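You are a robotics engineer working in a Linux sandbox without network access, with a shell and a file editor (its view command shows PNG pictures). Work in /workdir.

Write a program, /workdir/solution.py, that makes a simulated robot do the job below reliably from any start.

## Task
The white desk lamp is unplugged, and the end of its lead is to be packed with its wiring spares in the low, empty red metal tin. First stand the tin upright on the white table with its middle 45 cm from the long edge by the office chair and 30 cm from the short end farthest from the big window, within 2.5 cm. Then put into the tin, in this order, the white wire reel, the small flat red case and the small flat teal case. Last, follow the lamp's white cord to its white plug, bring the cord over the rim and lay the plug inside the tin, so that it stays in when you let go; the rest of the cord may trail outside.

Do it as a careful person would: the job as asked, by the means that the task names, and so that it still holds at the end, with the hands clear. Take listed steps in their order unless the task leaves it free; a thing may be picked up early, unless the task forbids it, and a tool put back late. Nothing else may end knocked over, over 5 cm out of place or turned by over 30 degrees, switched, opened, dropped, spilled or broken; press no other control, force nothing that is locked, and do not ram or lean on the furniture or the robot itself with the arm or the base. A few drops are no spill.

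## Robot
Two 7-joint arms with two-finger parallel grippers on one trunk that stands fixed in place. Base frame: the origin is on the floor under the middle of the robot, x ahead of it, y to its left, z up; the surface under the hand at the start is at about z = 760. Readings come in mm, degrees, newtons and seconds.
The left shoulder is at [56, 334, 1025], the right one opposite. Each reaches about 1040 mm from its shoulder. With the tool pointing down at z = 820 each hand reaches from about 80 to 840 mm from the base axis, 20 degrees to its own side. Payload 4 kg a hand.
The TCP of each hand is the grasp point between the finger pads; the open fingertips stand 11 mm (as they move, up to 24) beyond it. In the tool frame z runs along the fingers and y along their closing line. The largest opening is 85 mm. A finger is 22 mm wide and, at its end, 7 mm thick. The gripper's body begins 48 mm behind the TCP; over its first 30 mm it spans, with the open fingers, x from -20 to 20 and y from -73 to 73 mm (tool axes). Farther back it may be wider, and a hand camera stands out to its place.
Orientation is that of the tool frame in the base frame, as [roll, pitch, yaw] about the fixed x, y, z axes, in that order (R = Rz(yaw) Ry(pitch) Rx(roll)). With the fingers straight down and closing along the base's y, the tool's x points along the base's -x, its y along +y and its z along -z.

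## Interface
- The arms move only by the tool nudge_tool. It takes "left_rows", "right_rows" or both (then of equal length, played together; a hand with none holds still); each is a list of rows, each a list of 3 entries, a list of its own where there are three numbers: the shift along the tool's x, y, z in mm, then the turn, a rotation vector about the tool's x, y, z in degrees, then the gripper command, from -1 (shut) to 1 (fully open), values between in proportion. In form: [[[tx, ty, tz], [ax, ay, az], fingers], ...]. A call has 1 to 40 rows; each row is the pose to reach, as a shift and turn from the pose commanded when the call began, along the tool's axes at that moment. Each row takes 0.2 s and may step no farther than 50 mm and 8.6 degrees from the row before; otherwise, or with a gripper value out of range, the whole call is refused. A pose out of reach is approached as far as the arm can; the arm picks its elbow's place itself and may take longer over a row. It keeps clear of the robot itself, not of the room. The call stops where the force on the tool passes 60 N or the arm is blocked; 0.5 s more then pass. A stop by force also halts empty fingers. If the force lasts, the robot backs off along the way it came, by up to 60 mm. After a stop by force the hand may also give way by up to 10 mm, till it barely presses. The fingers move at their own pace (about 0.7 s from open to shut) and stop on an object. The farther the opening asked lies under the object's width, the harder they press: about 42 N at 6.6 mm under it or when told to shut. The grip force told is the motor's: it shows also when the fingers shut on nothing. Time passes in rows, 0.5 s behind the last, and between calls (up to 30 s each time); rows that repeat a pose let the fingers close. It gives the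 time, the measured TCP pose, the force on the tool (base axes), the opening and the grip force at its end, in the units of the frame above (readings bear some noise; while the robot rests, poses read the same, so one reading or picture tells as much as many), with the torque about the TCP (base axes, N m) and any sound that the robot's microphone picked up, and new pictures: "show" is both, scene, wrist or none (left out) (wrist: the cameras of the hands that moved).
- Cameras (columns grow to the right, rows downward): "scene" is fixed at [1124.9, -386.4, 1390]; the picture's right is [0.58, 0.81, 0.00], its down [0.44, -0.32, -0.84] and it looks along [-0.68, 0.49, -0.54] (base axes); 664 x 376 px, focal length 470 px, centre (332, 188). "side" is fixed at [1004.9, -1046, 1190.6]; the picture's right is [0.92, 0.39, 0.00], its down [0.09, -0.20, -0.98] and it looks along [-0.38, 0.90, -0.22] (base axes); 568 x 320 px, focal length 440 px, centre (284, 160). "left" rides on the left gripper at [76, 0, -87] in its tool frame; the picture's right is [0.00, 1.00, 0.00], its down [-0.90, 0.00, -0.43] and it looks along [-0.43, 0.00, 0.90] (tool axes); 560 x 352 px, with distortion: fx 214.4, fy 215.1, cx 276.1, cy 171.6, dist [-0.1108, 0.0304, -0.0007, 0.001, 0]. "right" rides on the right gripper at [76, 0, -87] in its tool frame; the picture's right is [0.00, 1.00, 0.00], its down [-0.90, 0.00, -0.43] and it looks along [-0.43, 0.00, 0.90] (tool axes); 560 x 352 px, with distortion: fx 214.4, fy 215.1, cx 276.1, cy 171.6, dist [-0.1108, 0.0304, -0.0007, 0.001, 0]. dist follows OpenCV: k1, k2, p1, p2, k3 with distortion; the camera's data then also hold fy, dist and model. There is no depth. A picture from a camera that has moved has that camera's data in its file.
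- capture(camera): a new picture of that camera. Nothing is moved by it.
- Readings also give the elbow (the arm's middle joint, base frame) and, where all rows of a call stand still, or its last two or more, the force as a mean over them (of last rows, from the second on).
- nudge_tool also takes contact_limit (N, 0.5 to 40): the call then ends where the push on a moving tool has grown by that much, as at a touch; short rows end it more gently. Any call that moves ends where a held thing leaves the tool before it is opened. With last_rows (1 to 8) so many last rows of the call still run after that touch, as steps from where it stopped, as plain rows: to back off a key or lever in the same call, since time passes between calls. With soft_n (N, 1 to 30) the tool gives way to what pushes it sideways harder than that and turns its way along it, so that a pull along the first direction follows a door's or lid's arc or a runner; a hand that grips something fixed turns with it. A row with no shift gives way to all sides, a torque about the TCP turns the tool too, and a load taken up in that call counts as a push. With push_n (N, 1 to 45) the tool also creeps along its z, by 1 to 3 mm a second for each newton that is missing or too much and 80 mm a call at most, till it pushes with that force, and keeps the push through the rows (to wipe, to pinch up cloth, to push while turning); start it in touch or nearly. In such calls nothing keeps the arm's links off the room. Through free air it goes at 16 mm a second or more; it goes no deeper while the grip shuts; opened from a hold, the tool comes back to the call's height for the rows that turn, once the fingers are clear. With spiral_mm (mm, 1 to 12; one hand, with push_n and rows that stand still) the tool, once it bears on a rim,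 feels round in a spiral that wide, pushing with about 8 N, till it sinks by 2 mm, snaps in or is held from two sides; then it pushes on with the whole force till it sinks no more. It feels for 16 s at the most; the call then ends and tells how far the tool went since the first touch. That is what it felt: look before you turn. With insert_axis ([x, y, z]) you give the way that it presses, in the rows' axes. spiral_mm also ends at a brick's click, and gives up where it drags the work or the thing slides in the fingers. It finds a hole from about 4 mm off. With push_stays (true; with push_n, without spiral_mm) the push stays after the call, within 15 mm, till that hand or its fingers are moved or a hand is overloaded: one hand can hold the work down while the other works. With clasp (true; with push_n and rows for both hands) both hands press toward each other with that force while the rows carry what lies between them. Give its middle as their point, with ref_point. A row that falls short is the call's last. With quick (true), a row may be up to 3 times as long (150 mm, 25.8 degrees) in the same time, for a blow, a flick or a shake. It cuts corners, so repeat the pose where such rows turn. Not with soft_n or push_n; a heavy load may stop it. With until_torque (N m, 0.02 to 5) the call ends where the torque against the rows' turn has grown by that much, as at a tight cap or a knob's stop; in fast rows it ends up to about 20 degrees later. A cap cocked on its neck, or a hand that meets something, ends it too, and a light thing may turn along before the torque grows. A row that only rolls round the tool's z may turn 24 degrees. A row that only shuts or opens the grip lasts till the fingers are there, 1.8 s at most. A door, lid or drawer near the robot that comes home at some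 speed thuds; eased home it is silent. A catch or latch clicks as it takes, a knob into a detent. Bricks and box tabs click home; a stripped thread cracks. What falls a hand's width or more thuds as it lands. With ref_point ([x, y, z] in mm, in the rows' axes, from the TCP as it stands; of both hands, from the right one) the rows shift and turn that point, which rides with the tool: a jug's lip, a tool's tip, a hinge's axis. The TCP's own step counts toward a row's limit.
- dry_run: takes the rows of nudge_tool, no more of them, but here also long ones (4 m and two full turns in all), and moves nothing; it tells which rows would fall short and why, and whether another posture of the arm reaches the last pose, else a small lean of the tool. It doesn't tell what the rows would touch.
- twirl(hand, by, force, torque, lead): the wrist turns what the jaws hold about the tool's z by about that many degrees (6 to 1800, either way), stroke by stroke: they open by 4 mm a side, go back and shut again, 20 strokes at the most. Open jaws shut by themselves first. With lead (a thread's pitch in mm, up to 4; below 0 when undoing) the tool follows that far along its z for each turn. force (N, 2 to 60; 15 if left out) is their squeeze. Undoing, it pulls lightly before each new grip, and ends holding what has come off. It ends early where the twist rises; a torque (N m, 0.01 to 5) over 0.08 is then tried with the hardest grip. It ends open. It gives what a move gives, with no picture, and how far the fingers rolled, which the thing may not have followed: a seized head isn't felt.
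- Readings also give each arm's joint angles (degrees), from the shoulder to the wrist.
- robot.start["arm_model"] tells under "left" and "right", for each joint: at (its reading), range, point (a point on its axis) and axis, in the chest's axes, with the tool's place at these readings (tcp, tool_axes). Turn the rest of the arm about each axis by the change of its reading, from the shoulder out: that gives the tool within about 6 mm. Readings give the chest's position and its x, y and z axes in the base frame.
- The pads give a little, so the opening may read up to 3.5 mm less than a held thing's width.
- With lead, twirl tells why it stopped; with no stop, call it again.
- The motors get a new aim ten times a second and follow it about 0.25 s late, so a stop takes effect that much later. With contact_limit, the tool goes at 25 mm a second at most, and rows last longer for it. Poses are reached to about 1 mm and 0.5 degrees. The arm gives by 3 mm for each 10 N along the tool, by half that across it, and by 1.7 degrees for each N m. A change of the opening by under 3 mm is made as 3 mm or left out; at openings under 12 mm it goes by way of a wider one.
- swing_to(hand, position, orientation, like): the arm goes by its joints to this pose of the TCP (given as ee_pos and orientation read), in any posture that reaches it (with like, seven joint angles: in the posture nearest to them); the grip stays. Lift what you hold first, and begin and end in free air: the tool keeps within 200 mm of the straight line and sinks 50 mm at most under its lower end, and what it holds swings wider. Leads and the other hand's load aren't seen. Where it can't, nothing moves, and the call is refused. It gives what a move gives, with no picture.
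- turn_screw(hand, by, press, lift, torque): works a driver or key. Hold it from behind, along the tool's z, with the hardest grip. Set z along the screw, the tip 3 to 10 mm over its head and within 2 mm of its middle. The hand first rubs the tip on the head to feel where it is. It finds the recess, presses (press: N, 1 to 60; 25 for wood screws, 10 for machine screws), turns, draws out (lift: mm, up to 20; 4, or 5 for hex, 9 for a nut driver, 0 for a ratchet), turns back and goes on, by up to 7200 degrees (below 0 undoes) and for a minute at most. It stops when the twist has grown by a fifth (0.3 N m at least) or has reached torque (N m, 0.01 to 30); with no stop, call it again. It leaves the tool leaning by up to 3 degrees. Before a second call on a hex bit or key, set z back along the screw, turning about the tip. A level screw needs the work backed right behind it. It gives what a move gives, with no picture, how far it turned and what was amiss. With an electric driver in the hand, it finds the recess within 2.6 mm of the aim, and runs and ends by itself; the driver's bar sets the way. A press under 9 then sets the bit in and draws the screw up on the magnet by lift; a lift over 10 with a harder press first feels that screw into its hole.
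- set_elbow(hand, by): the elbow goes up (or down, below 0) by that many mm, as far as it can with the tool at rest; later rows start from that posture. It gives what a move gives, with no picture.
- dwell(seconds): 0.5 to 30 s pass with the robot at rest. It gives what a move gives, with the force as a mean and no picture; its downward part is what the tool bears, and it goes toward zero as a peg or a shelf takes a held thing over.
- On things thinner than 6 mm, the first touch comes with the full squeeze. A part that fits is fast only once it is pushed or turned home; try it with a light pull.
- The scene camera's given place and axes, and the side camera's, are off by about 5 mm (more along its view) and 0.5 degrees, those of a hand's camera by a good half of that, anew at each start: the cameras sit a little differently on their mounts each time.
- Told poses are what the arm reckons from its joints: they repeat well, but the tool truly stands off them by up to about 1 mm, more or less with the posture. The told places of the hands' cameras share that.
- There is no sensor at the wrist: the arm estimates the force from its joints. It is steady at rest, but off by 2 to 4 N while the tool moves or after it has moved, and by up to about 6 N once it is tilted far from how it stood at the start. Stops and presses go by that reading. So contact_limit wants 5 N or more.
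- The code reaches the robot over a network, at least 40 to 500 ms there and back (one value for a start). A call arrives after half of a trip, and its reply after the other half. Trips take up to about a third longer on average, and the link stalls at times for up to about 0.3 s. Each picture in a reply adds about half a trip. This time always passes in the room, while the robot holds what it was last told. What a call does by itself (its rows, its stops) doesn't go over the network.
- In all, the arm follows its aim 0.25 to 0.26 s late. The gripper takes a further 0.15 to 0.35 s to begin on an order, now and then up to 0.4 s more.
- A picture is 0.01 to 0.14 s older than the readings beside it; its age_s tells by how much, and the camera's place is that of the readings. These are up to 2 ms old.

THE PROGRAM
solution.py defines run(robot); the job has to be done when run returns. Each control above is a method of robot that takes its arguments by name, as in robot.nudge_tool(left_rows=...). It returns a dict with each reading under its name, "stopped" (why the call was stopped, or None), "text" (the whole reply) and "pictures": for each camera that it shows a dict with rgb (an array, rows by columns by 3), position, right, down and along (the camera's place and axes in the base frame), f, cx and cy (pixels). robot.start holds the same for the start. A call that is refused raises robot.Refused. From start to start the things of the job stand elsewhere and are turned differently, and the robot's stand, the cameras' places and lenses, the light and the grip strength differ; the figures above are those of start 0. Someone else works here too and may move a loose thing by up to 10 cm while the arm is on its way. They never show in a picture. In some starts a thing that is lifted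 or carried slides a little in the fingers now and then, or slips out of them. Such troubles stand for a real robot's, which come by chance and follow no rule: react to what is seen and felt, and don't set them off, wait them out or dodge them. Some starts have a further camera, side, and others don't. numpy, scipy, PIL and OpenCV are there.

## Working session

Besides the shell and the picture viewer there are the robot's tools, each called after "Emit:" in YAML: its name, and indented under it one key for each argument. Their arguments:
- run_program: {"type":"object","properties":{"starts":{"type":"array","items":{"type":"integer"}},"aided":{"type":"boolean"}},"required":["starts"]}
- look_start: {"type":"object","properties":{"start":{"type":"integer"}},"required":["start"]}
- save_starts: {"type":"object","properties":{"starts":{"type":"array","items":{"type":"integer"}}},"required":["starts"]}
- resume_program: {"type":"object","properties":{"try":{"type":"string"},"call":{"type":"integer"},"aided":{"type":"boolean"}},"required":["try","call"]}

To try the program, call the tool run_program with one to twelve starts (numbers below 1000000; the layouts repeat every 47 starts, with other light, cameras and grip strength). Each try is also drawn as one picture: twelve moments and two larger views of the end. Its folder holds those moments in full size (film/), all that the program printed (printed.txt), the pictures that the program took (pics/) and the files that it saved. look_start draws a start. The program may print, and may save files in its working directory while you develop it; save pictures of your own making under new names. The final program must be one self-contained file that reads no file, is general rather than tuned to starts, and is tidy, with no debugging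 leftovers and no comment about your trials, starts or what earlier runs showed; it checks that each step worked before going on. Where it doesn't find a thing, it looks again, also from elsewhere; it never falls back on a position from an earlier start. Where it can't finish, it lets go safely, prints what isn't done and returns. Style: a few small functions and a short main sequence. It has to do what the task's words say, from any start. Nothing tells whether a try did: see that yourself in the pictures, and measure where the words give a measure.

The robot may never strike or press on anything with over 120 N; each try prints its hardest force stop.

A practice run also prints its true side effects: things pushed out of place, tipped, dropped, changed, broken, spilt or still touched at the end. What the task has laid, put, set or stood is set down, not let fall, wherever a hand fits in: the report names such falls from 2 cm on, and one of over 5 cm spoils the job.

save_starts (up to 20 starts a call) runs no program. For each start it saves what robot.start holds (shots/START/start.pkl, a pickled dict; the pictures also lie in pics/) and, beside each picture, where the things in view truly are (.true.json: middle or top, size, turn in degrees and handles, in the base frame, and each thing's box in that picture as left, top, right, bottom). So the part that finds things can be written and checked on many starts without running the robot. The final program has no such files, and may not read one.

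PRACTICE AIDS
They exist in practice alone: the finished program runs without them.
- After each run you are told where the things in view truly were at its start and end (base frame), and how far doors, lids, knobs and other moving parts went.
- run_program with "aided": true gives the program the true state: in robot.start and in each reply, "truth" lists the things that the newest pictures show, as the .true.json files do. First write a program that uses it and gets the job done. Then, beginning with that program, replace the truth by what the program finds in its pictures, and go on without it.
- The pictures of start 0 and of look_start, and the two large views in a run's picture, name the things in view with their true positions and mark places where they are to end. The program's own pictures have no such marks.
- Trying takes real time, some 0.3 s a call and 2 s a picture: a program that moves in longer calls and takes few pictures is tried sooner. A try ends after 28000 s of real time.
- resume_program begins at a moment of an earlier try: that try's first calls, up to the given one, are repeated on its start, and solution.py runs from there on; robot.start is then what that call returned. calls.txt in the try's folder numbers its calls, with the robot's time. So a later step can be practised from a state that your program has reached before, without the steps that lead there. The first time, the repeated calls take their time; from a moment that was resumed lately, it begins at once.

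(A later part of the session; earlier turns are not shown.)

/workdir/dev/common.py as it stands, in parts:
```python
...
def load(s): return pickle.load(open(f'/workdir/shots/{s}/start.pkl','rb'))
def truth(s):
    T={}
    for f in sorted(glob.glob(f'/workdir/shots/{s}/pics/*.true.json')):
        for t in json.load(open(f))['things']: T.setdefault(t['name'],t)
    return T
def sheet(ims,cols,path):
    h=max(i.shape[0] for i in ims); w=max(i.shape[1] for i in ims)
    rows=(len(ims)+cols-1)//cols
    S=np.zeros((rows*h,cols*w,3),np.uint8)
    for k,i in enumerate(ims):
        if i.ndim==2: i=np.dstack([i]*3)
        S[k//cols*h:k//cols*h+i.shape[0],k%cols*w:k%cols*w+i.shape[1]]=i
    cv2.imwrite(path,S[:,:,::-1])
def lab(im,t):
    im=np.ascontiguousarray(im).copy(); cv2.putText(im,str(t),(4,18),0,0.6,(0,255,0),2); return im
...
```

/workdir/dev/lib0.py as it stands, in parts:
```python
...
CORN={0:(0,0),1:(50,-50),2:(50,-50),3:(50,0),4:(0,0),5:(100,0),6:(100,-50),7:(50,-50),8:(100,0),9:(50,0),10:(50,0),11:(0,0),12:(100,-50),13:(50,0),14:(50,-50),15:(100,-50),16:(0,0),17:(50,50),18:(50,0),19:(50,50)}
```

View /workdir/tmp/a.png

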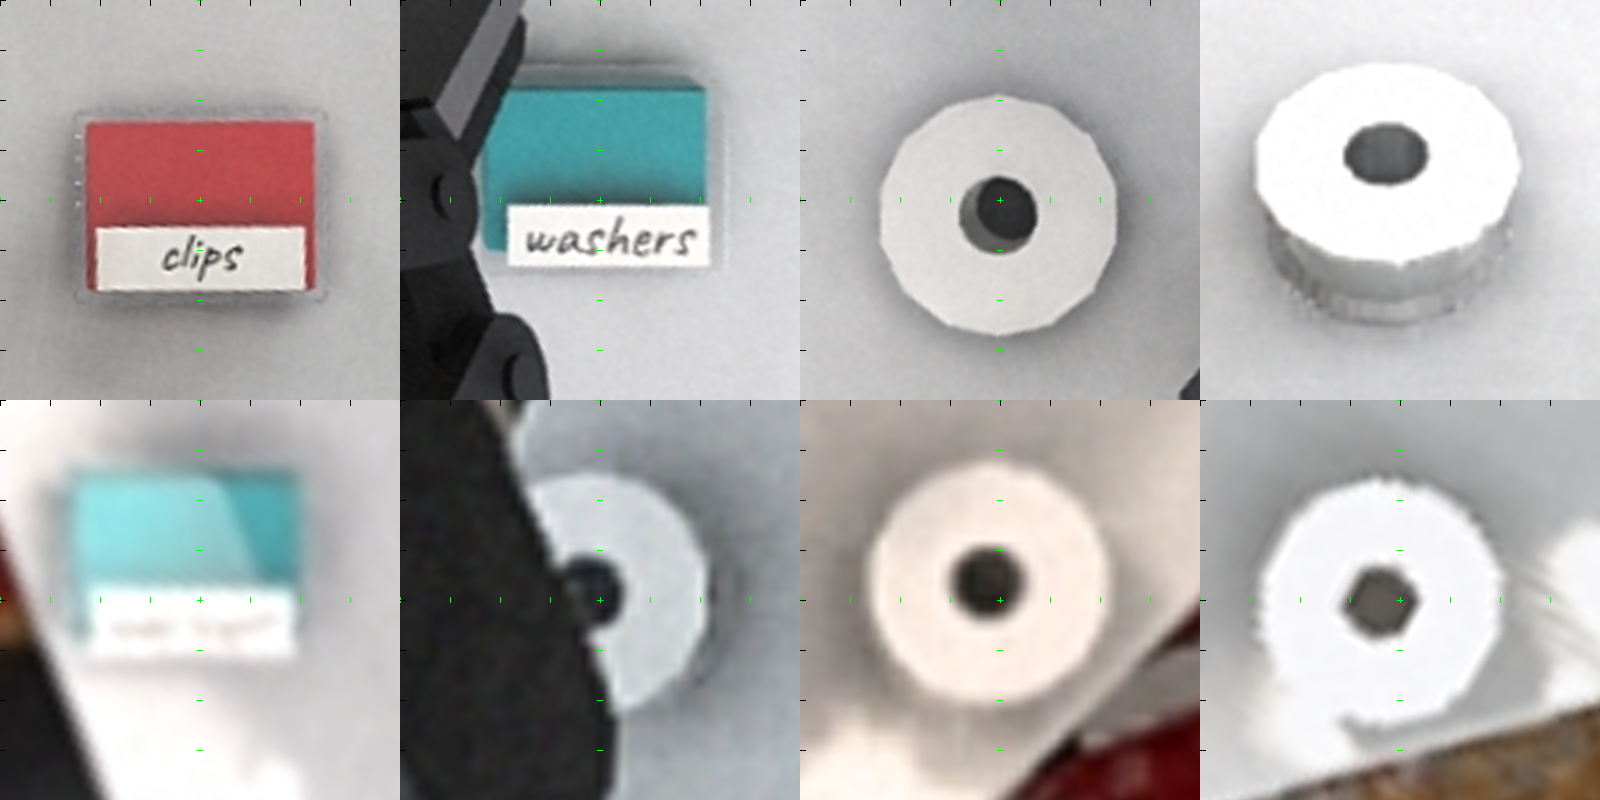

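```bash
cd /workdir; ls; ls dev runs; wc -l dev/*.py; cat dev/common.py dev/lib0.py
```

```text
dev
pics
runs
shots
solution.py
start0
tmp
dev:
cam_.py
common.py
ex1.py
ex2.py
kin.py
lib0.py
plug.py
t_.py
table.py

runs:
002_start8
003_start0
003_start1
003_start10
003_start12
003_start13
003_start14
003_start2
003_start3
003_start4
003_start6
003_start7
003_start9
   18 dev/cam_.py
   63 dev/common.py
   35 dev/ex1.py
   29 dev/ex2.py
   20 dev/kin.py
   66 dev/lib0.py
   89 dev/plug.py
   47 dev/t_.py
   54 dev/table.py
  421 total
import numpy as np, cv2, json, pickle, glob, os
def load(s): return pickle.load(open(f'/workdir/shots/{s}/start.pkl','rb'))
def truth(s):
    T={}
    for f in sorted(glob.glob(f'/workdir/shots/{s}/pics/*.true.json')):
        for t in json.load(open(f))['things']: T.setdefault(t['name'],t)
    return T
def sheet(ims,cols,path):
    h=max(i.shape[0] for i in ims); w=max(i.shape[1] for i in ims)
    rows=(len(ims)+cols-1)//cols
    S=np.zeros((rows*h,cols*w,3),np.uint8)
    for k,i in enumerate(ims):
        if i.ndim==2: i=np.dstack([i]*3)
        S[k//cols*h:k//cols*h+i.shape[0],k%cols*w:k%cols*w+i.shape[1]]=i
    cv2.imwrite(path,S[:,:,::-1])
def lab(im,t):
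    im=np.ascontiguousarray(im).copy(); cv2.putText(im,str(t),(4,18),0,0.6,(0,255,0),2); return im
def project(c,P):
    P=np.asarray(P,float); d=P-np.asarray(c['position'])
    z=d@np.asarray(c['along']); x=(d@np.asarray(c['right']))/z; y=(d@np.asarray(c['down']))/z
    if c.get('dist') is not None:
        k1,k2,p1,p2,k3=c['dist']; r=x*x+y*y; g=1+k1*r+k2*r*r+k3*r**3
        x,y=x*g+2*p1*x*y+p2*(r+2*x*x), y*g+p1*(r+2*y*y)+2*p2*x*y
    return np.stack([c['cx']+c['f']*x,c['cy']+c.get('fy',c['f'])*y],-1)
def ray(c,px):
    px=np.asarray(px,float)
    x0=(px[...,0]-c['cx'])/c['f']; y0=(px[...,1]-c['cy'])/c.get('fy',c['f']); x,y=x0,y0
    if c.get('dist') is not None:
        k1,k2,p1,p2,k3=c['dist']
        for _ in range(20):
            r=x*x+y*y; g=1+k1*r+k2*r*r+k3*r**3
            x,y=(x0-2*p1*x*y-p2*(r+2*x*x))/g,(y0-p1*(r+2*y*y)-2*p2*x*y)/g
    return x[...,None]*np.asarray(c['right'])+y[...,None]*np.asarray(c['down'])+np.asarray(c['along'])
def onz(c,px,z):
    d=ray(c,px); p=np.asarray(c['position']); return p+d*((z-p[2])/d[...,2])[...,None]
U=np.array([1,-1,0])/2**.5; V=np.array([1,1,0])/2**.5; Z=np.array([0,0,1.])
def rect(c,corner,z=760,u=(-100,1000),v=(-100,1100),s=2):
    uu,vv=np.meshgrid(np.arange(u[0],u[1],s),np.arange(v[1],v[0],-s))
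    P=np.array([corner[0],corner[1],z])+uu[...,None]*U+vv[...,None]*V
    m=project(c,P).astype(np.float32)
    m[((P-c['position'])@c['along'])<=0]=-10
    return cv2.remap(c['rgb'],m[...,0],m[...,1],cv2.INTER_LINEAR)
def tri(obs):
    A=np.zeros((3,3));b=np.zeros(3)
    for c,px,off in obs:
        d=ray(c,px);d/=np.linalg.norm(d);M=np.eye(3)-np.outer(d,d);A+=M;b+=M@(np.asarray(c['position'])-off)
    return np.linalg.solve(A,b)
def corner_of(s):
    T=truth(s)
    if 'art table top' in T: return np.array(T['art table top']['top'])-919*U-300*V
    return None
def T2B(corner,p):
    p=np.asarray(p,float); return np.array([corner[0],corner[1],0])+p[...,0:1]*U+p[...,1:2]*V+p[...,2:3]*Z
def drawbox(im,c,corner,b,col=(0,255,0),k=1):
    P=np.array([[b[0][i],b[1][j],b[2][l]] for i in (0,1) for j in (0,1) for l in (0,1)],float)
    q=project(c,T2B(corner,P))*k
    for i in range(8):
        for j in range(i):
            if bin(i^j).count('1')==1: cv2.line(im,tuple(int(x) for x in q[i]),tuple(int(x) for x in q[j]),col,1,cv2.LINE_AA)
def crop(c,P,half=40,size=400):
    q=project(c,P); k=size/(2*half)
    M=np.array([[k,0,size/2-k*q[0]],[0,k,size/2-k*q[1]]])
    return cv2.warpAffine(c['rgb'],M,(size,size),flags=cv2.INTER_CUBIC),M
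import numpy as np, cv2, pickle
from scipy.spatial.transform import Rotation as Rot, Slerp
U=np.array([1,-1,0])/2**.5; V=np.array([1,1,0])/2**.5; Z=np.array([0,0,1.])
SH={'left':np.array([60,333,1025.]),'right':np.array([60,-333,1025.])}
CAM=np.array([76,0,-87.])
def attitude(heading,tilt,roll=0):
    return Rot.from_euler('ZYZ',[heading,180-tilt,180+roll],degrees=True).as_matrix()
def bearing(side,p):
    d=np.asarray(p)[:2]-SH[side][:2]; return np.degrees(np.arctan2(d[1],d[0]))
def stretch(side,p,R): return np.linalg.norm(p-309.5*R[:,2]-SH[side])
class Bot:
    def __init__(s,robot):
        s.r=robot; s.last=robot.start; s.grip={'left':1.,'right':1.}; s.T={}; s.log=[]; s.up(robot.start,'start')
    def up(s,o,tag=''):
        if 'left_ee_pos' in o: s.last=o
        for t in (o.get('truth') or []) if not isinstance(o.get('truth'),dict) else o['truth'].get('things',[]): s.T[t['name']]=t
        if o.get('pictures'): s.log.append((tag,o))
        return o
    def save(s): pickle.dump(s.log,open('log.pkl','wb'))
    def pose(s,side): return np.array(s.last[side+'_ee_pos']),Rot.from_euler('xyz',s.last[side+'_orientation'],degrees=True).as_matrix()
    def move(s,side,p,R=None,width=None,step=35,show='none',tag='',**kw):
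        p0,R0=s.pose(side); R=R0 if R is None else R; p=np.asarray(p,float)
        if width is not None: s.grip[side]=float(np.clip(width/42.5-1,-1,1))
        rv=Rot.from_matrix(R0.T@R).as_rotvec(degrees=True); d=R0.T@(p-p0)
        n=int(max(np.linalg.norm(d)/step,np.linalg.norm(rv)/8,0)+1)
        rows=[[(d*k/n).tolist(),(rv*k/n).tolist(),s.grip[side]] for k in range(1,n+1)]
        o=s.up(s.r.nudge_tool(**{side+'_rows':rows},show=show,**kw),tag)
        q,Q=s.pose(side)
        print(tag,'t',o['time_s'],'err',np.round(q-p,1),round(np.degrees(Rot.from_matrix(Q.T@R).magnitude()),1),'str',round(stretch(side,p,R)),'F',o[side+'_ft_force'],'w',o[side+'_grip_width'],o[side+'_grasp_force'],o[side+'_joint angles'],o['stopped'])
        return o
    def swing(s,side,p,R):
        az=bearing(side,p)*(1 if side=='right' else -1)
        o=s.up(s.r.swing_to(hand=side,position=list(map(float,p)),orientation=Rot.from_matrix(R).as_euler('xyz',degrees=True).tolist(),like=[az,10,0,90,0,60,0]))
        print(o['text']); return o
    def view(s,side,target,heading,down,dist,tag='',show='wrist',off=5):
        R=attitude(heading,90-down+25.5+off-0)
        h=np.radians(heading);e=np.radians(down)
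        c=np.asarray(target)-dist*np.array([np.cos(h)*np.cos(e),np.sin(h)*np.cos(e),-np.sin(e)])
        p=c-R@CAM
        return s.move(side,p,R,show=show,tag=tag)
def tip(w): return np.sqrt(57.5**2-(w/2-5.7)**2)-33.1
def hand_balls(w):
    t,y=tip(w),w/2
    side=[(y+3.5,t-3.5,3.5),(y+3.5,t-12,3.5),(y+4,t-21,4),(y+5,t-30,5),(y+9,t-39,6),(y+17,t-45,7),(y+25,t-51,7),((y+25+60)/2,(t-51-75)/2,8),(60,-78,10)]
    B=[(x*(11-r) if r<6 else x*8,s*a,b,r) for a,b,r in side for s in(-1,1) for x in(-1,1)]
    B+=[(0,s*20,-70,21) for s in(-1,1)]+[(0,0,z,r) for z,r in[(-105,40),(-140,44),(-180,47),(-225,47),(-270,47),(-310,52)]]
    B+=[(82,0,-100,28),(-48,0,-125,28),(55,20,-180,35),(55,-20,-180,35)]
    return np.array(B,float)
def box(c,half,yaw=0,round_=0): return (np.array(c,float),np.array(half,float),Rot.from_euler('z',yaw,degrees=True).as_matrix(),round_)
def sdf(P,b):
    c,h,R,r=b; q=np.abs((P-c)@R)-h
    qq=q[...,:2]+r; d=np.linalg.norm(np.maximum(qq,0),axis=-1)+np.minimum(qq.max(-1),0)-r
    return np.hypot(np.maximum(d,0),np.maximum(q[...,2],0))+np.minimum(np.maximum(d,q[...,2]),0)
def clearance(p,R,w,obs):
    B=hand_balls(w);P=p+B[:,:3]@R.T
    return min((sdf(P,b)-B[:,3]).min() for b in obs)
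def furniture(corner):
    L=[((500,570,1058),(192,24,14),0,0),((500,650,1130),(25,75,70),0,0),((515,700,975),(30,18,215),0,0),((530,685,770),(62,67,12),0,0),
       ((104,914,812),(40,40,54),10,10),((395,885,855),(90,20,97),0,0),((320,960,900),(80,22,140),0,0),((400,1100,1000),(900,110,600),0,0),((-200,800,700),(180,250,200),0,0)]
    return [box(corner+c[0]*U+c[1]*V+c[2]*Z,h,y-45,r) for c,h,y,r in L]
def viewpose(target,heading,down,dist,off=0):
    R=attitude(heading,90-down+25.5-off)
    h=np.radians(heading);e=np.radians(down)
    c=np.asarray(target)-dist*np.array([np.cos(h)*np.cos(e),np.sin(h)*np.cos(e),-np.sin(e)])
    return c-R@CAM,R
CORN={0:(0,0),1:(50,-50),2:(50,-50),3:(50,0),4:(0,0),5:(100,0),6:(100,-50),7:(50,-50),8:(100,0),9:(50,0),10:(50,0),11:(0,0),12:(100,-50),13:(50,0),14:(50,-50),15:(100,-50),16:(0,0),17:(50,50),18:(50,0),19:(50,50)}
```

```bash
cd /workdir; cat dev/table.py dev/plug.py dev/kin.py; cat dev/ex2.py
```

```text
from common import *
from scipy import ndimage as ndi
TABLE=760.
def hand_mask(pic):
    h,w=pic['rgb'].shape[:2]
    m=np.ones((h,w),np.uint8)
    if pic.get('dist') is not None:
        left=np.array([[0,300],[85,258],[128,252],[180,194],[212,194],[214,240],[192,300],[290,296],[290,352],[0,352]])
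        cv2.fillPoly(m,[left,np.c_[556-left[:,0],left[:,1]]],0)
        m[300:]=0
    return m
def find_table(pics,dbg=None):
    pts=[];nrm=[]
    for pic in pics:
        rgb=cv2.GaussianBlur(pic['rgb'],(0,0),1).astype(np.float32)
        lo,hi=rgb.min(2),rgb.max(2)
        ok=hand_mask(pic)>0
        gx,gy=cv2.Sobel(lo,cv2.CV_32F,1,0)/8,cv2.Sobel(lo,cv2.CV_32F,0,1)/8
        g=np.hypot(gx,gy)
        edge=cv2.Canny((gx*8).astype(np.int16),(gy*8).astype(np.int16),40,80,L2gradient=True)>0
        plain=(hi-lo<0.22*hi)&(lo>0.55*np.percentile(lo[ok],90))&(g<4)&ok
        y,x=np.nonzero(edge&ok)
        n=np.c_[gx[y,x],gy[y,x]]/g[y,x,None]
        p=np.c_[x,y]
        keep=np.ones(len(p),bool)
        for k in (6,10,14):
            q=p+k*n; keep&=ndi.map_coordinates(plain,q.T[::-1],order=0)
        p,n=p[keep],n[keep]
        d=ray(pic,p); good=d[:,2]<-0.35*np.linalg.norm(d,axis=1); p,n=p[good],n[good]
        a=onz(pic,p,TABLE)[:,:2]; t=onz(pic,p+np.c_[-n[:,1],n[:,0]],TABLE)[:,:2]-a
        t/=np.linalg.norm(t,axis=1)[:,None]; m=np.c_[-t[:,1],t[:,0]]
        m*=np.sign(((onz(pic,p+n,TABLE)[:,:2]-a)*m).sum(1))[:,None]
        outside=((np.asarray(pic['position'])[:2]-a)*m).sum(1)<0
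        k=(np.linalg.norm(a,axis=1)<1000)
        pts.append(a[k]);nrm.append(m[k])
        if dbg is not None:
            im=pic['rgb'].copy(); im[p[:,1],p[:,0]]=(0,255,0); im[~ok]//=2; dbg.append(im)
    pts,nrm=np.concatenate(pts),np.concatenate(nrm)
    best=(0,)
    for yaw in np.radians(np.arange(-85,-5,0.5)):
        ax=np.array([[np.cos(yaw),np.sin(yaw)],[-np.sin(yaw),np.cos(yaw)]])
        sc=[];off=[]
        for a in ax:
            h=np.bincount(np.clip(pts[nrm@a>0.95]@a+500,0,1500).astype(int),minlength=1501)
            h=ndi.gaussian_filter1d(h.astype(float),4); sc.append(h.max()); off.append(h.argmax()-499.5)
        best=max(best,(sc[0]*sc[1],np.degrees(yaw),tuple(np.array(off)@ax),tuple(sc)))
    return best
if __name__=='__main__':
    dbg=[]
    for s in range(20):
        d=load(s)['pictures']; b=find_table([d['left'],d['right']],dbg if s<6 else None)
        c=np.array(b[2]); g=np.array([220,35]); uv=np.round(np.array([(c-g)@U[:2],(c-g)@V[:2]])/50)*50; cc=g+uv[0]*U[:2]+uv[1]*V[:2]
        print(s,np.round(b[1],1),np.round(c),corner_of(s),uv,np.round([(c-cc)@U[:2],(c-cc)@V[:2]],1),np.round(b[3],1))
    sheet(dbg,4,'../tmp/a.png')
from common import *
from table import hand_mask
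from lib0 import *
import itertools,time
TABLE=760.
HALF=np.array([18,20,12.]); BEVEL=4.
def sample(img,px):
    flat=px.reshape(-1,2).astype(np.float32); n=len(flat); pad=-n%1024
    m=np.r_[flat,np.zeros((pad,2),np.float32)].reshape(-1,1024,2)
    return cv2.remap(img,m,None,cv2.INTER_LINEAR,borderValue=np.nan).ravel()[:n].reshape(px.shape[:-1])
def unit(v): return v/(np.linalg.norm(v,axis=-1,keepdims=True)+1e-9)
def prep(pic,near):
    scale=pic['f']/np.linalg.norm(near-pic['position'])
    g=cv2.GaussianBlur(np.log(pic['rgb'].min(2).astype(np.float32)+10),(0,0),0.7)
    k=int(4*scale+.5)*2+1
    o=cv2.morphologyEx(g,cv2.MORPH_OPEN,cv2.getStructuringElement(cv2.MORPH_ELLIPSE,(k,k)))
    o=cv2.GaussianBlur(o,(0,0),0.6)
    bad=hand_mask(pic)==0; g[bad]=np.nan;o[bad]=np.nan
    return pic,g,o,1.3/scale
def step(d):
    d=np.nan_to_num(d)
    return np.log1p(np.minimum(np.abs(d),.25)/.03)*np.where(d>0,1,.6)
def outline(C,R,eye):
    look=unit(C-eye); A=R.transpose(0,2,1)
    n=unit(np.cross(A,look[:,None])); n=np.concatenate([n,-n],1)
    s=np.sign(np.round(n@R,4))*(HALF-BEVEL)
    mid=C[:,None]+s@A+BEVEL*n
    along=np.tile(A*(HALF-BEVEL)[:,None],(1,2,1))
    w=np.linalg.norm(np.cross(along,look[:,None]),axis=-1)
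    return mid,along,n,w/w.sum(1,keepdims=True)
def edge_steps(pic,img,mid,along,n,gap,ts):
    m=project(pic,mid); a=project(pic,mid+along)-m; q=project(pic,mid+n*gap)-m
    p=m[:,:,None]+a[:,:,None]*ts[:,None]; q=q[:,:,None]
    return sample(img,p-q)-sample(img,p+q)
FEET=np.array([[x*14,y*16,z*8,4] for x in(-1,1) for y in(-1,1) for z in(-1,1)]+[[9.5,0,-29,2],[-9.5,0,-29,2],[0,-32,0,4.5]])
def lowest(C,R): return (C[:,2,None]+R[:,2]@FEET[:,:3].T-FEET[:,3]).min(1)
def score(C,R,views,wide=1.,parts=False):
    tot=0;bt=0
    for pic,g,o,gap in views:
        mid,along,n,w=outline(C,R,pic['position'])
        d=edge_steps(pic,o,mid,along,n,gap*wide,np.linspace(-.9,.9,5))
        tot=tot+((step(d).mean(2)+step(d.mean(2)))/2*w).sum(1)
        look=unit(C-pic['position']); b=-R[:,:,1]
        n=unit(np.cross(b,look)); n=np.stack([n,-n],1)
        mid=(C+b*27)[:,None]+n*4.5
        d=edge_steps(pic,g,mid,np.stack([b,b],1)*5,n,gap*wide,np.linspace(-.8,.8,3))
        e=step(d.mean(2)); bt=bt+(e.mean(1)+e.min(1))/2*np.clip(2.2*(0.75-(b*look).sum(1)),0,1)
    h=lowest(C,R)-TABLE
    pr=-0.03*np.maximum(-h-2,0)-0.012*np.maximum(h-3,0)
    if parts: return tot/len(views),bt/len(views),pr
    return (tot+.22*bt)/len(views)+pr
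rng=np.random.default_rng(0)
def climb(C,R,views,rounds,spread,keep,kids):
    for k in range(rounds):
        s=spread*(0.25**(k/max(rounds-1,1)))
        n=len(C); j=rng.random((n,kids,1))*s; j[:,0]=0
        C2=(C[:,None]+rng.normal(size=(n,kids,3))*j).reshape(-1,3)
        R2=(Rot.from_rotvec((rng.normal(size=(n,kids,3))*j*0.05).reshape(-1,3)).as_matrix().reshape(n,kids,3,3)@R[:,None]).reshape(-1,3,3)
        sc=score(C2,R2,views,wide=max(1,s/1.5)).reshape(n,kids); i=sc.argmax(1)+np.arange(n)*kids
        o=np.argsort(-sc.max(1))[:max(keep,int(n*.7))]; C,R,best=C2[i[o]],R2[i[o]],sc.max(1)[o]
    return C,R,best
FLIPS=Rot.create_group('D4').as_matrix()
def fit_plug(pics,near,spread=8):
    views=[prep(p,near) for p in pics]
    n=6000
    R=np.r_[Rot.random(n//2,random_state=1).as_matrix(),Rot.from_euler('xyz',rng.normal(size=(n//2,3))*[25,10,360],degrees=True).as_matrix()]
    C=near+rng.normal(size=(n,3))*spread; C[:,2]+=TABLE-lowest(C,R)+rng.normal(size=n)*2
    o=np.argsort(-score(C,R,views,wide=3))[:200]
    C,R,s=climb(C[o],R[o],views,10,4,12,24)
    C,R=np.repeat(C[:8],8,0),(R[:8,None]@FLIPS).reshape(-1,3,3)
    C,R,s=climb(C,R,views,12,2,24,24)
    return C,R,s,views
def draw(im,M,pic,C,R,col=(0,255,0)):
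    f=lambda P:tuple((M@np.r_[project(pic,P),1]).astype(int).tolist())
    mid,along,n,w=outline(C[None],R[None],pic['position'])
    for m,a in zip(mid[0],along[0]): cv2.line(im,f(m-a),f(m+a),col,1,cv2.LINE_AA)
    cv2.line(im,f(C-R[:,1]*20),f(C-R[:,1]*33),(255,0,0),2)
    for x in(-9.5,9.5): cv2.line(im,f(C+R@[x,0,-12]),f(C+R@[x,0,-31]),(0,0,255),1)
if __name__=='__main__':
    ims=[]
    for s in [0,1,2,3,4,6,7,9,10,12,13,14,8]:
        L=dict(pickle.load(open(f'../runs/003_start{s}/log.pkl' if s!=8 else '../runs/002_start8/log.pkl','rb'))); T=truth(s)['desk lamp plug'];P=np.array(T['centre'])+[0,0,5]
        pics=[L[t]['pictures']['left'] for t in ['p0','p2','p3']]
        t0=time.time();C,R,sc,views=fit_plug(pics,P+rng.normal(size=3)*4)
        yaw=np.degrees(np.arctan2(R[0,1,0],R[0,0,0])); other=[x for x,r in zip(sc,R) if r[:,1]@R[0][:,1]<.8]
        print(s,np.round(C[0]-9.5*R[0,:,2]-T['centre'],1),round((yaw-T['yaw']+180)%360-180),round(np.degrees(np.arccos(R[0,2,2]))),T['tilt'],np.round(score(C[:1],R[:1],views,parts=True),2).ravel(),round(sc[0]-max(other+[0]),2),round(time.time()-t0,1))
        for c in pics:
            im,M=crop(c,P,50*214/np.linalg.norm(P-c['position']),200); draw(im,M,c,C[0],R[0]); ims.append(lab(im,s))
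    sheet(ims,9,'../tmp/a.png')
import numpy as np
from scipy.spatial.transform import Rotation as Rot
from scipy.optimize import least_squares
def fk(m,q,chest=np.array([0,0,1024.9]),all=False):
    R=np.eye(3);t=np.zeros(3);pts=[]
    for a,p,ax,qq in zip(m['at'],m['point'],m['axis'],q):
        p=np.array(p);ax=np.array(ax)/np.linalg.norm(ax)
        pts.append(R@p+t+chest)
        r=Rot.from_rotvec(ax*np.radians(qq-a)).as_matrix()
        t=R@(p-r@p)+t;R=R@r
    out=R@np.array(m['tcp'])+t+chest, R@np.array(m['tool_axes']).T
    return out+(pts,) if all else out
def ik(m,p,R,q0):
    lo,hi=np.array(m['range']).T
    def f(q):
        P,RR=fk(m,q); return np.r_[P-p,300*Rot.from_matrix(RR@R.T).as_rotvec(),0.002*(q-q0)]
    s=least_squares(f,np.clip(q0,lo+1,hi-1),bounds=(lo,hi))
    return s.x,np.linalg.norm(s.fun[:6])
def attitude(heading,tilt,roll=0):
    return Rot.from_euler('ZYZ',[heading,180-tilt,180+roll],degrees=True).as_matrix()
def run(robot):
    b=Bot(robot); P=robot.start['pictures']
    r=find_table([P['left'],P['right']]); corner=np.r_[r[2],0]+4*U
    T=lambda u,v,z=760: corner+u*U+v*V+z*Z
    obs=furniture(corner)
    plug=np.array(b.T['desk lamp plug']['centre'])+[3,-3,5]
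    tin=np.array(b.T['scrap tin']['centre'])
    obs+=[box(tin,(50,50,30),0,50),box(T(400,400,700),(900,900,60))]
    b.swing('right',[400,-400,1100],attitude(0,20))
    p,R=viewpose(T(450,130),0,72,450); b.move('right',p,R,show='wrist',tag='sR')
    b.move('right',[400,-400,1100],attitude(0,20))
    p,R=viewpose(T(200,230),-20,72,450); b.swing('left',[450,250,1100],attitude(-10,30)); b.move('left',p,R,show='wrist',tag='sL')
    for k,(t,dn,d) in enumerate([(T(270,520),68,380),(T(240,780),62,330)]):
        p,R=viewpose(t,bearing('left',t),dn,d); print('clear',clearance(p,R,85,obs)); b.move('left',p,R,show='wrist',tag='f%d'%k)
    h=bearing('left',plug)
    for k,(dh,dn) in enumerate([(0,78),(-30,50),(0,40),(30,50)]):
        best=None
        for ddh in (0,-10,10,-20,20):
          for ddn in (0,-8,8,-16,-24):
            for d in (190,220,250):
                p,R=viewpose(plug,h+dh+ddh,dn+ddn,d)
                p0,R0=b.pose('left'); S=Slerp([0,1],Rot.from_matrix([R0,R]))
                if stretch('left',p,R)>715: continue
                c=min(clearance(p0+(p-p0)*f,S(f).as_matrix(),85,obs) for f in (.25,.5,.75,1))
                if c<22: continue
                cost=abs(ddh)+abs(ddn)*1.2+(d-190)/4
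                if best is None or cost<best[0]: best=(cost,p,R,(dh+ddh,dn+ddn,d,c))
        if best: print(best[3]); b.move('left',best[1],best[2],show='wrist',tag='p%d'%k)
    b.save()
```

View /workdir/start0/pics/000_scene.png

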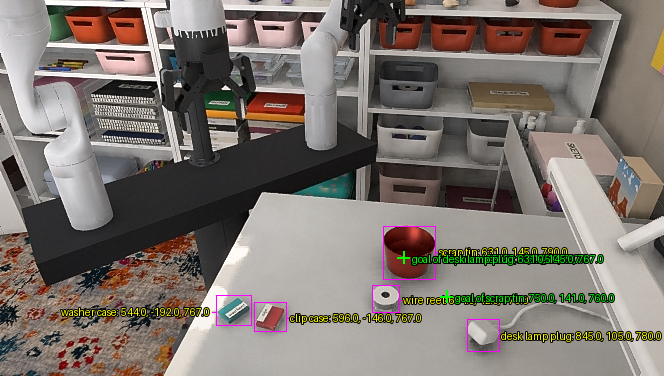

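```bash
cd /workdir/dev; cat > show1.py <<'E'
from common import *
ims=[]
for s in [0,1,3,6]:
    L=dict(pickle.load(open(f'../runs/003_start{s}/log.pkl','rb')))
    for t,c in [('sR','right'),('sL','left'),('f0','left'),('f1','left')]:
        ims.append(lab(L[t]['pictures'][c]['rgb'],f'{s} {t}'))
sheet(ims,4,'../tmp/a.png')
from lib0 import CORN
for s in range(20):
    T=truth(s); c=np.array([220,35,0])+CORN[s][0]*U+CORN[s][1]*V
    o=[]
    for n in ['scrap tin','wire reel','clip case','washer case','desk lamp plug']:
        if n in T:
            p=np.array(T[n]['centre']); o.append('%s (%d,%d,%d) y%d t%d'%(n.split()[-1][:4],(p-c)@U,(p-c)@V,p[2],T[n].get('yaw',0),T[n].get('tilt',0)))
    print(s,CORN[s],' | '.join(o))
E
python3 show1.py
```

```text
0 (0, 0) tin (212,368,790) y52 t0 | reel (323,333,770) y-140 t0 | case (393,137,767) y-53 t0 | case (389,68,767) y102 t0 | plug (392,491,780) y176 t21
1 (50, -50) tin (213,429,790) y96 t0 | reel (292,281,770) y-97 t0 | case (82,285,767) y62 t0 | case (460,110,767) y-58 t0 | plug (275,865,780) y-155 t44
2 (50, -50) tin (128,385,790) y31 t0 | reel (104,247,770) y-166 t0 | case (119,99,767) y-121 t0 | case (455,186,767) y-140 t0 | plug (182,878,781) y50 t2
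3 (50, 0) tin (50,210,790) y-40 t0 | reel (210,54,770) y-12 t0 | case (97,72,767) y165 t0 | case (249,210,767) y122 t0 | plug (186,892,778) y-80 t43
4 (0, 0) tin (188,199,790) y76 t0 | reel (118,37,770) y67 t0 | case (62,184,767) y49 t0 | case (518,36,767) y23 t0 | plug (182,878,781) y53 t2
5 (100, 0) tin (162,395,790) y-138 t0 | reel (335,80,770) y135 t0 | case (337,246,767) y-28 t0 | case (481,288,767) y95 t0 | plug (74,577,781) y106 t7
6 (100, -50) tin (62,250,790) y-155 t0 | reel (513,127,770) y141 t0 | case (288,218,767) y-62 t0 | case (571,244,767) y-39 t0 | plug (297,569,781) y124 t1
7 (50, -50) tin (99,84,790) y5 t0 | reel (409,298,770) y37 t0 | case (351,202,767) y-63 t0 | case (266,270,767) y80 t0 | plug (197,799,781) y-135 t10
8 (100, 0) tin (268,284,790) y41 t0 | reel (453,284,770) y161 t0 | case (153,140,767) y-122 t0 | case (530,211,767) y-21 t0 | plug (180,878,781) y22 t7
9 (50, 0) tin (210,185,790) y33 t0 | reel (462,36,770) y-90 t0 | case (273,316,767) y-86 t0 | case (428,212,767) y84 t0 | plug (184,881,781) y102 t8
10 (50, 0) tin (381,277,790) y-10 t0 | reel (428,38,770) y-26 t0 | case (29,309,767) y62 t0 | case (349,135,767) y-25 t0 | plug (402,554,779) y32 t30
11 (0, 0) tin (214,209,790) y158 t0 | reel (103,49,770) y134 t0 | case (333,51,767) y-59 t0 | case (555,231,767) y50 t0 | plug (223,558,781) y72 t17
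12 (100, -50) tin (334,324,790) y-24 t0 | reel (276,110,770) y-110 t0 | case (162,194,767) y-7 t0 | case (518,291,767) y-126 t0 | plug (182,876,781) y-98 t1
13 (50, 0) tin (319,386,790) y-89 t0 | reel (360,33,770) y-60 t0 | case (195,193,767) y169 t0 | case (539,238,767) y57 t0 | plug (181,877,781) y-111 t1
14 (50, -50) tin (385,387,790) y-53 t0 | reel (193,287,770) y-105 t0 | case (316,247,767) y85 t0 | case (501,148,767) y31 t0 | plug (188,889,776) y-67 t44
15 (100, -50) tin (254,309,790) y-155 t0 | reel (151,76,770) y-131 t0 | case (134,158,767) y-80 t0 | case (650,182,767) y93 t0 | plug (233,558,780) y-37 t22
16 (0, 0) tin (181,420,790) y176 t0 | reel (307,318,770) y176 t0 | case (115,255,767) y97 t0 | case (248,33,767) y-62 t0 | plug (136,533,781) y52 t8
17 (50, 50) tin (290,517,790) y-60 t0 | reel (208,45,770) y-121 t0 | case (365,41,767) y-145 t0 | case (516,201,767) y-7 t0 | plug (134,512,780) y153 t26
18 (50, 0) tin (324,340,790) y130 t0 | reel (433,67,770) y3 t0 | case (238,125,767) y56 t0 | case (473,156,767) y94 t0 | plug (183,878,781) y65 t3
19 (50, 50) tin (34,321,790) y-49 t0 | reel (216,73,770) y28 t0 | case (335,280,767) y-5 t0 | case (587,237,767) y-5 t0 | plug (283,348,781) y123 t4
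```

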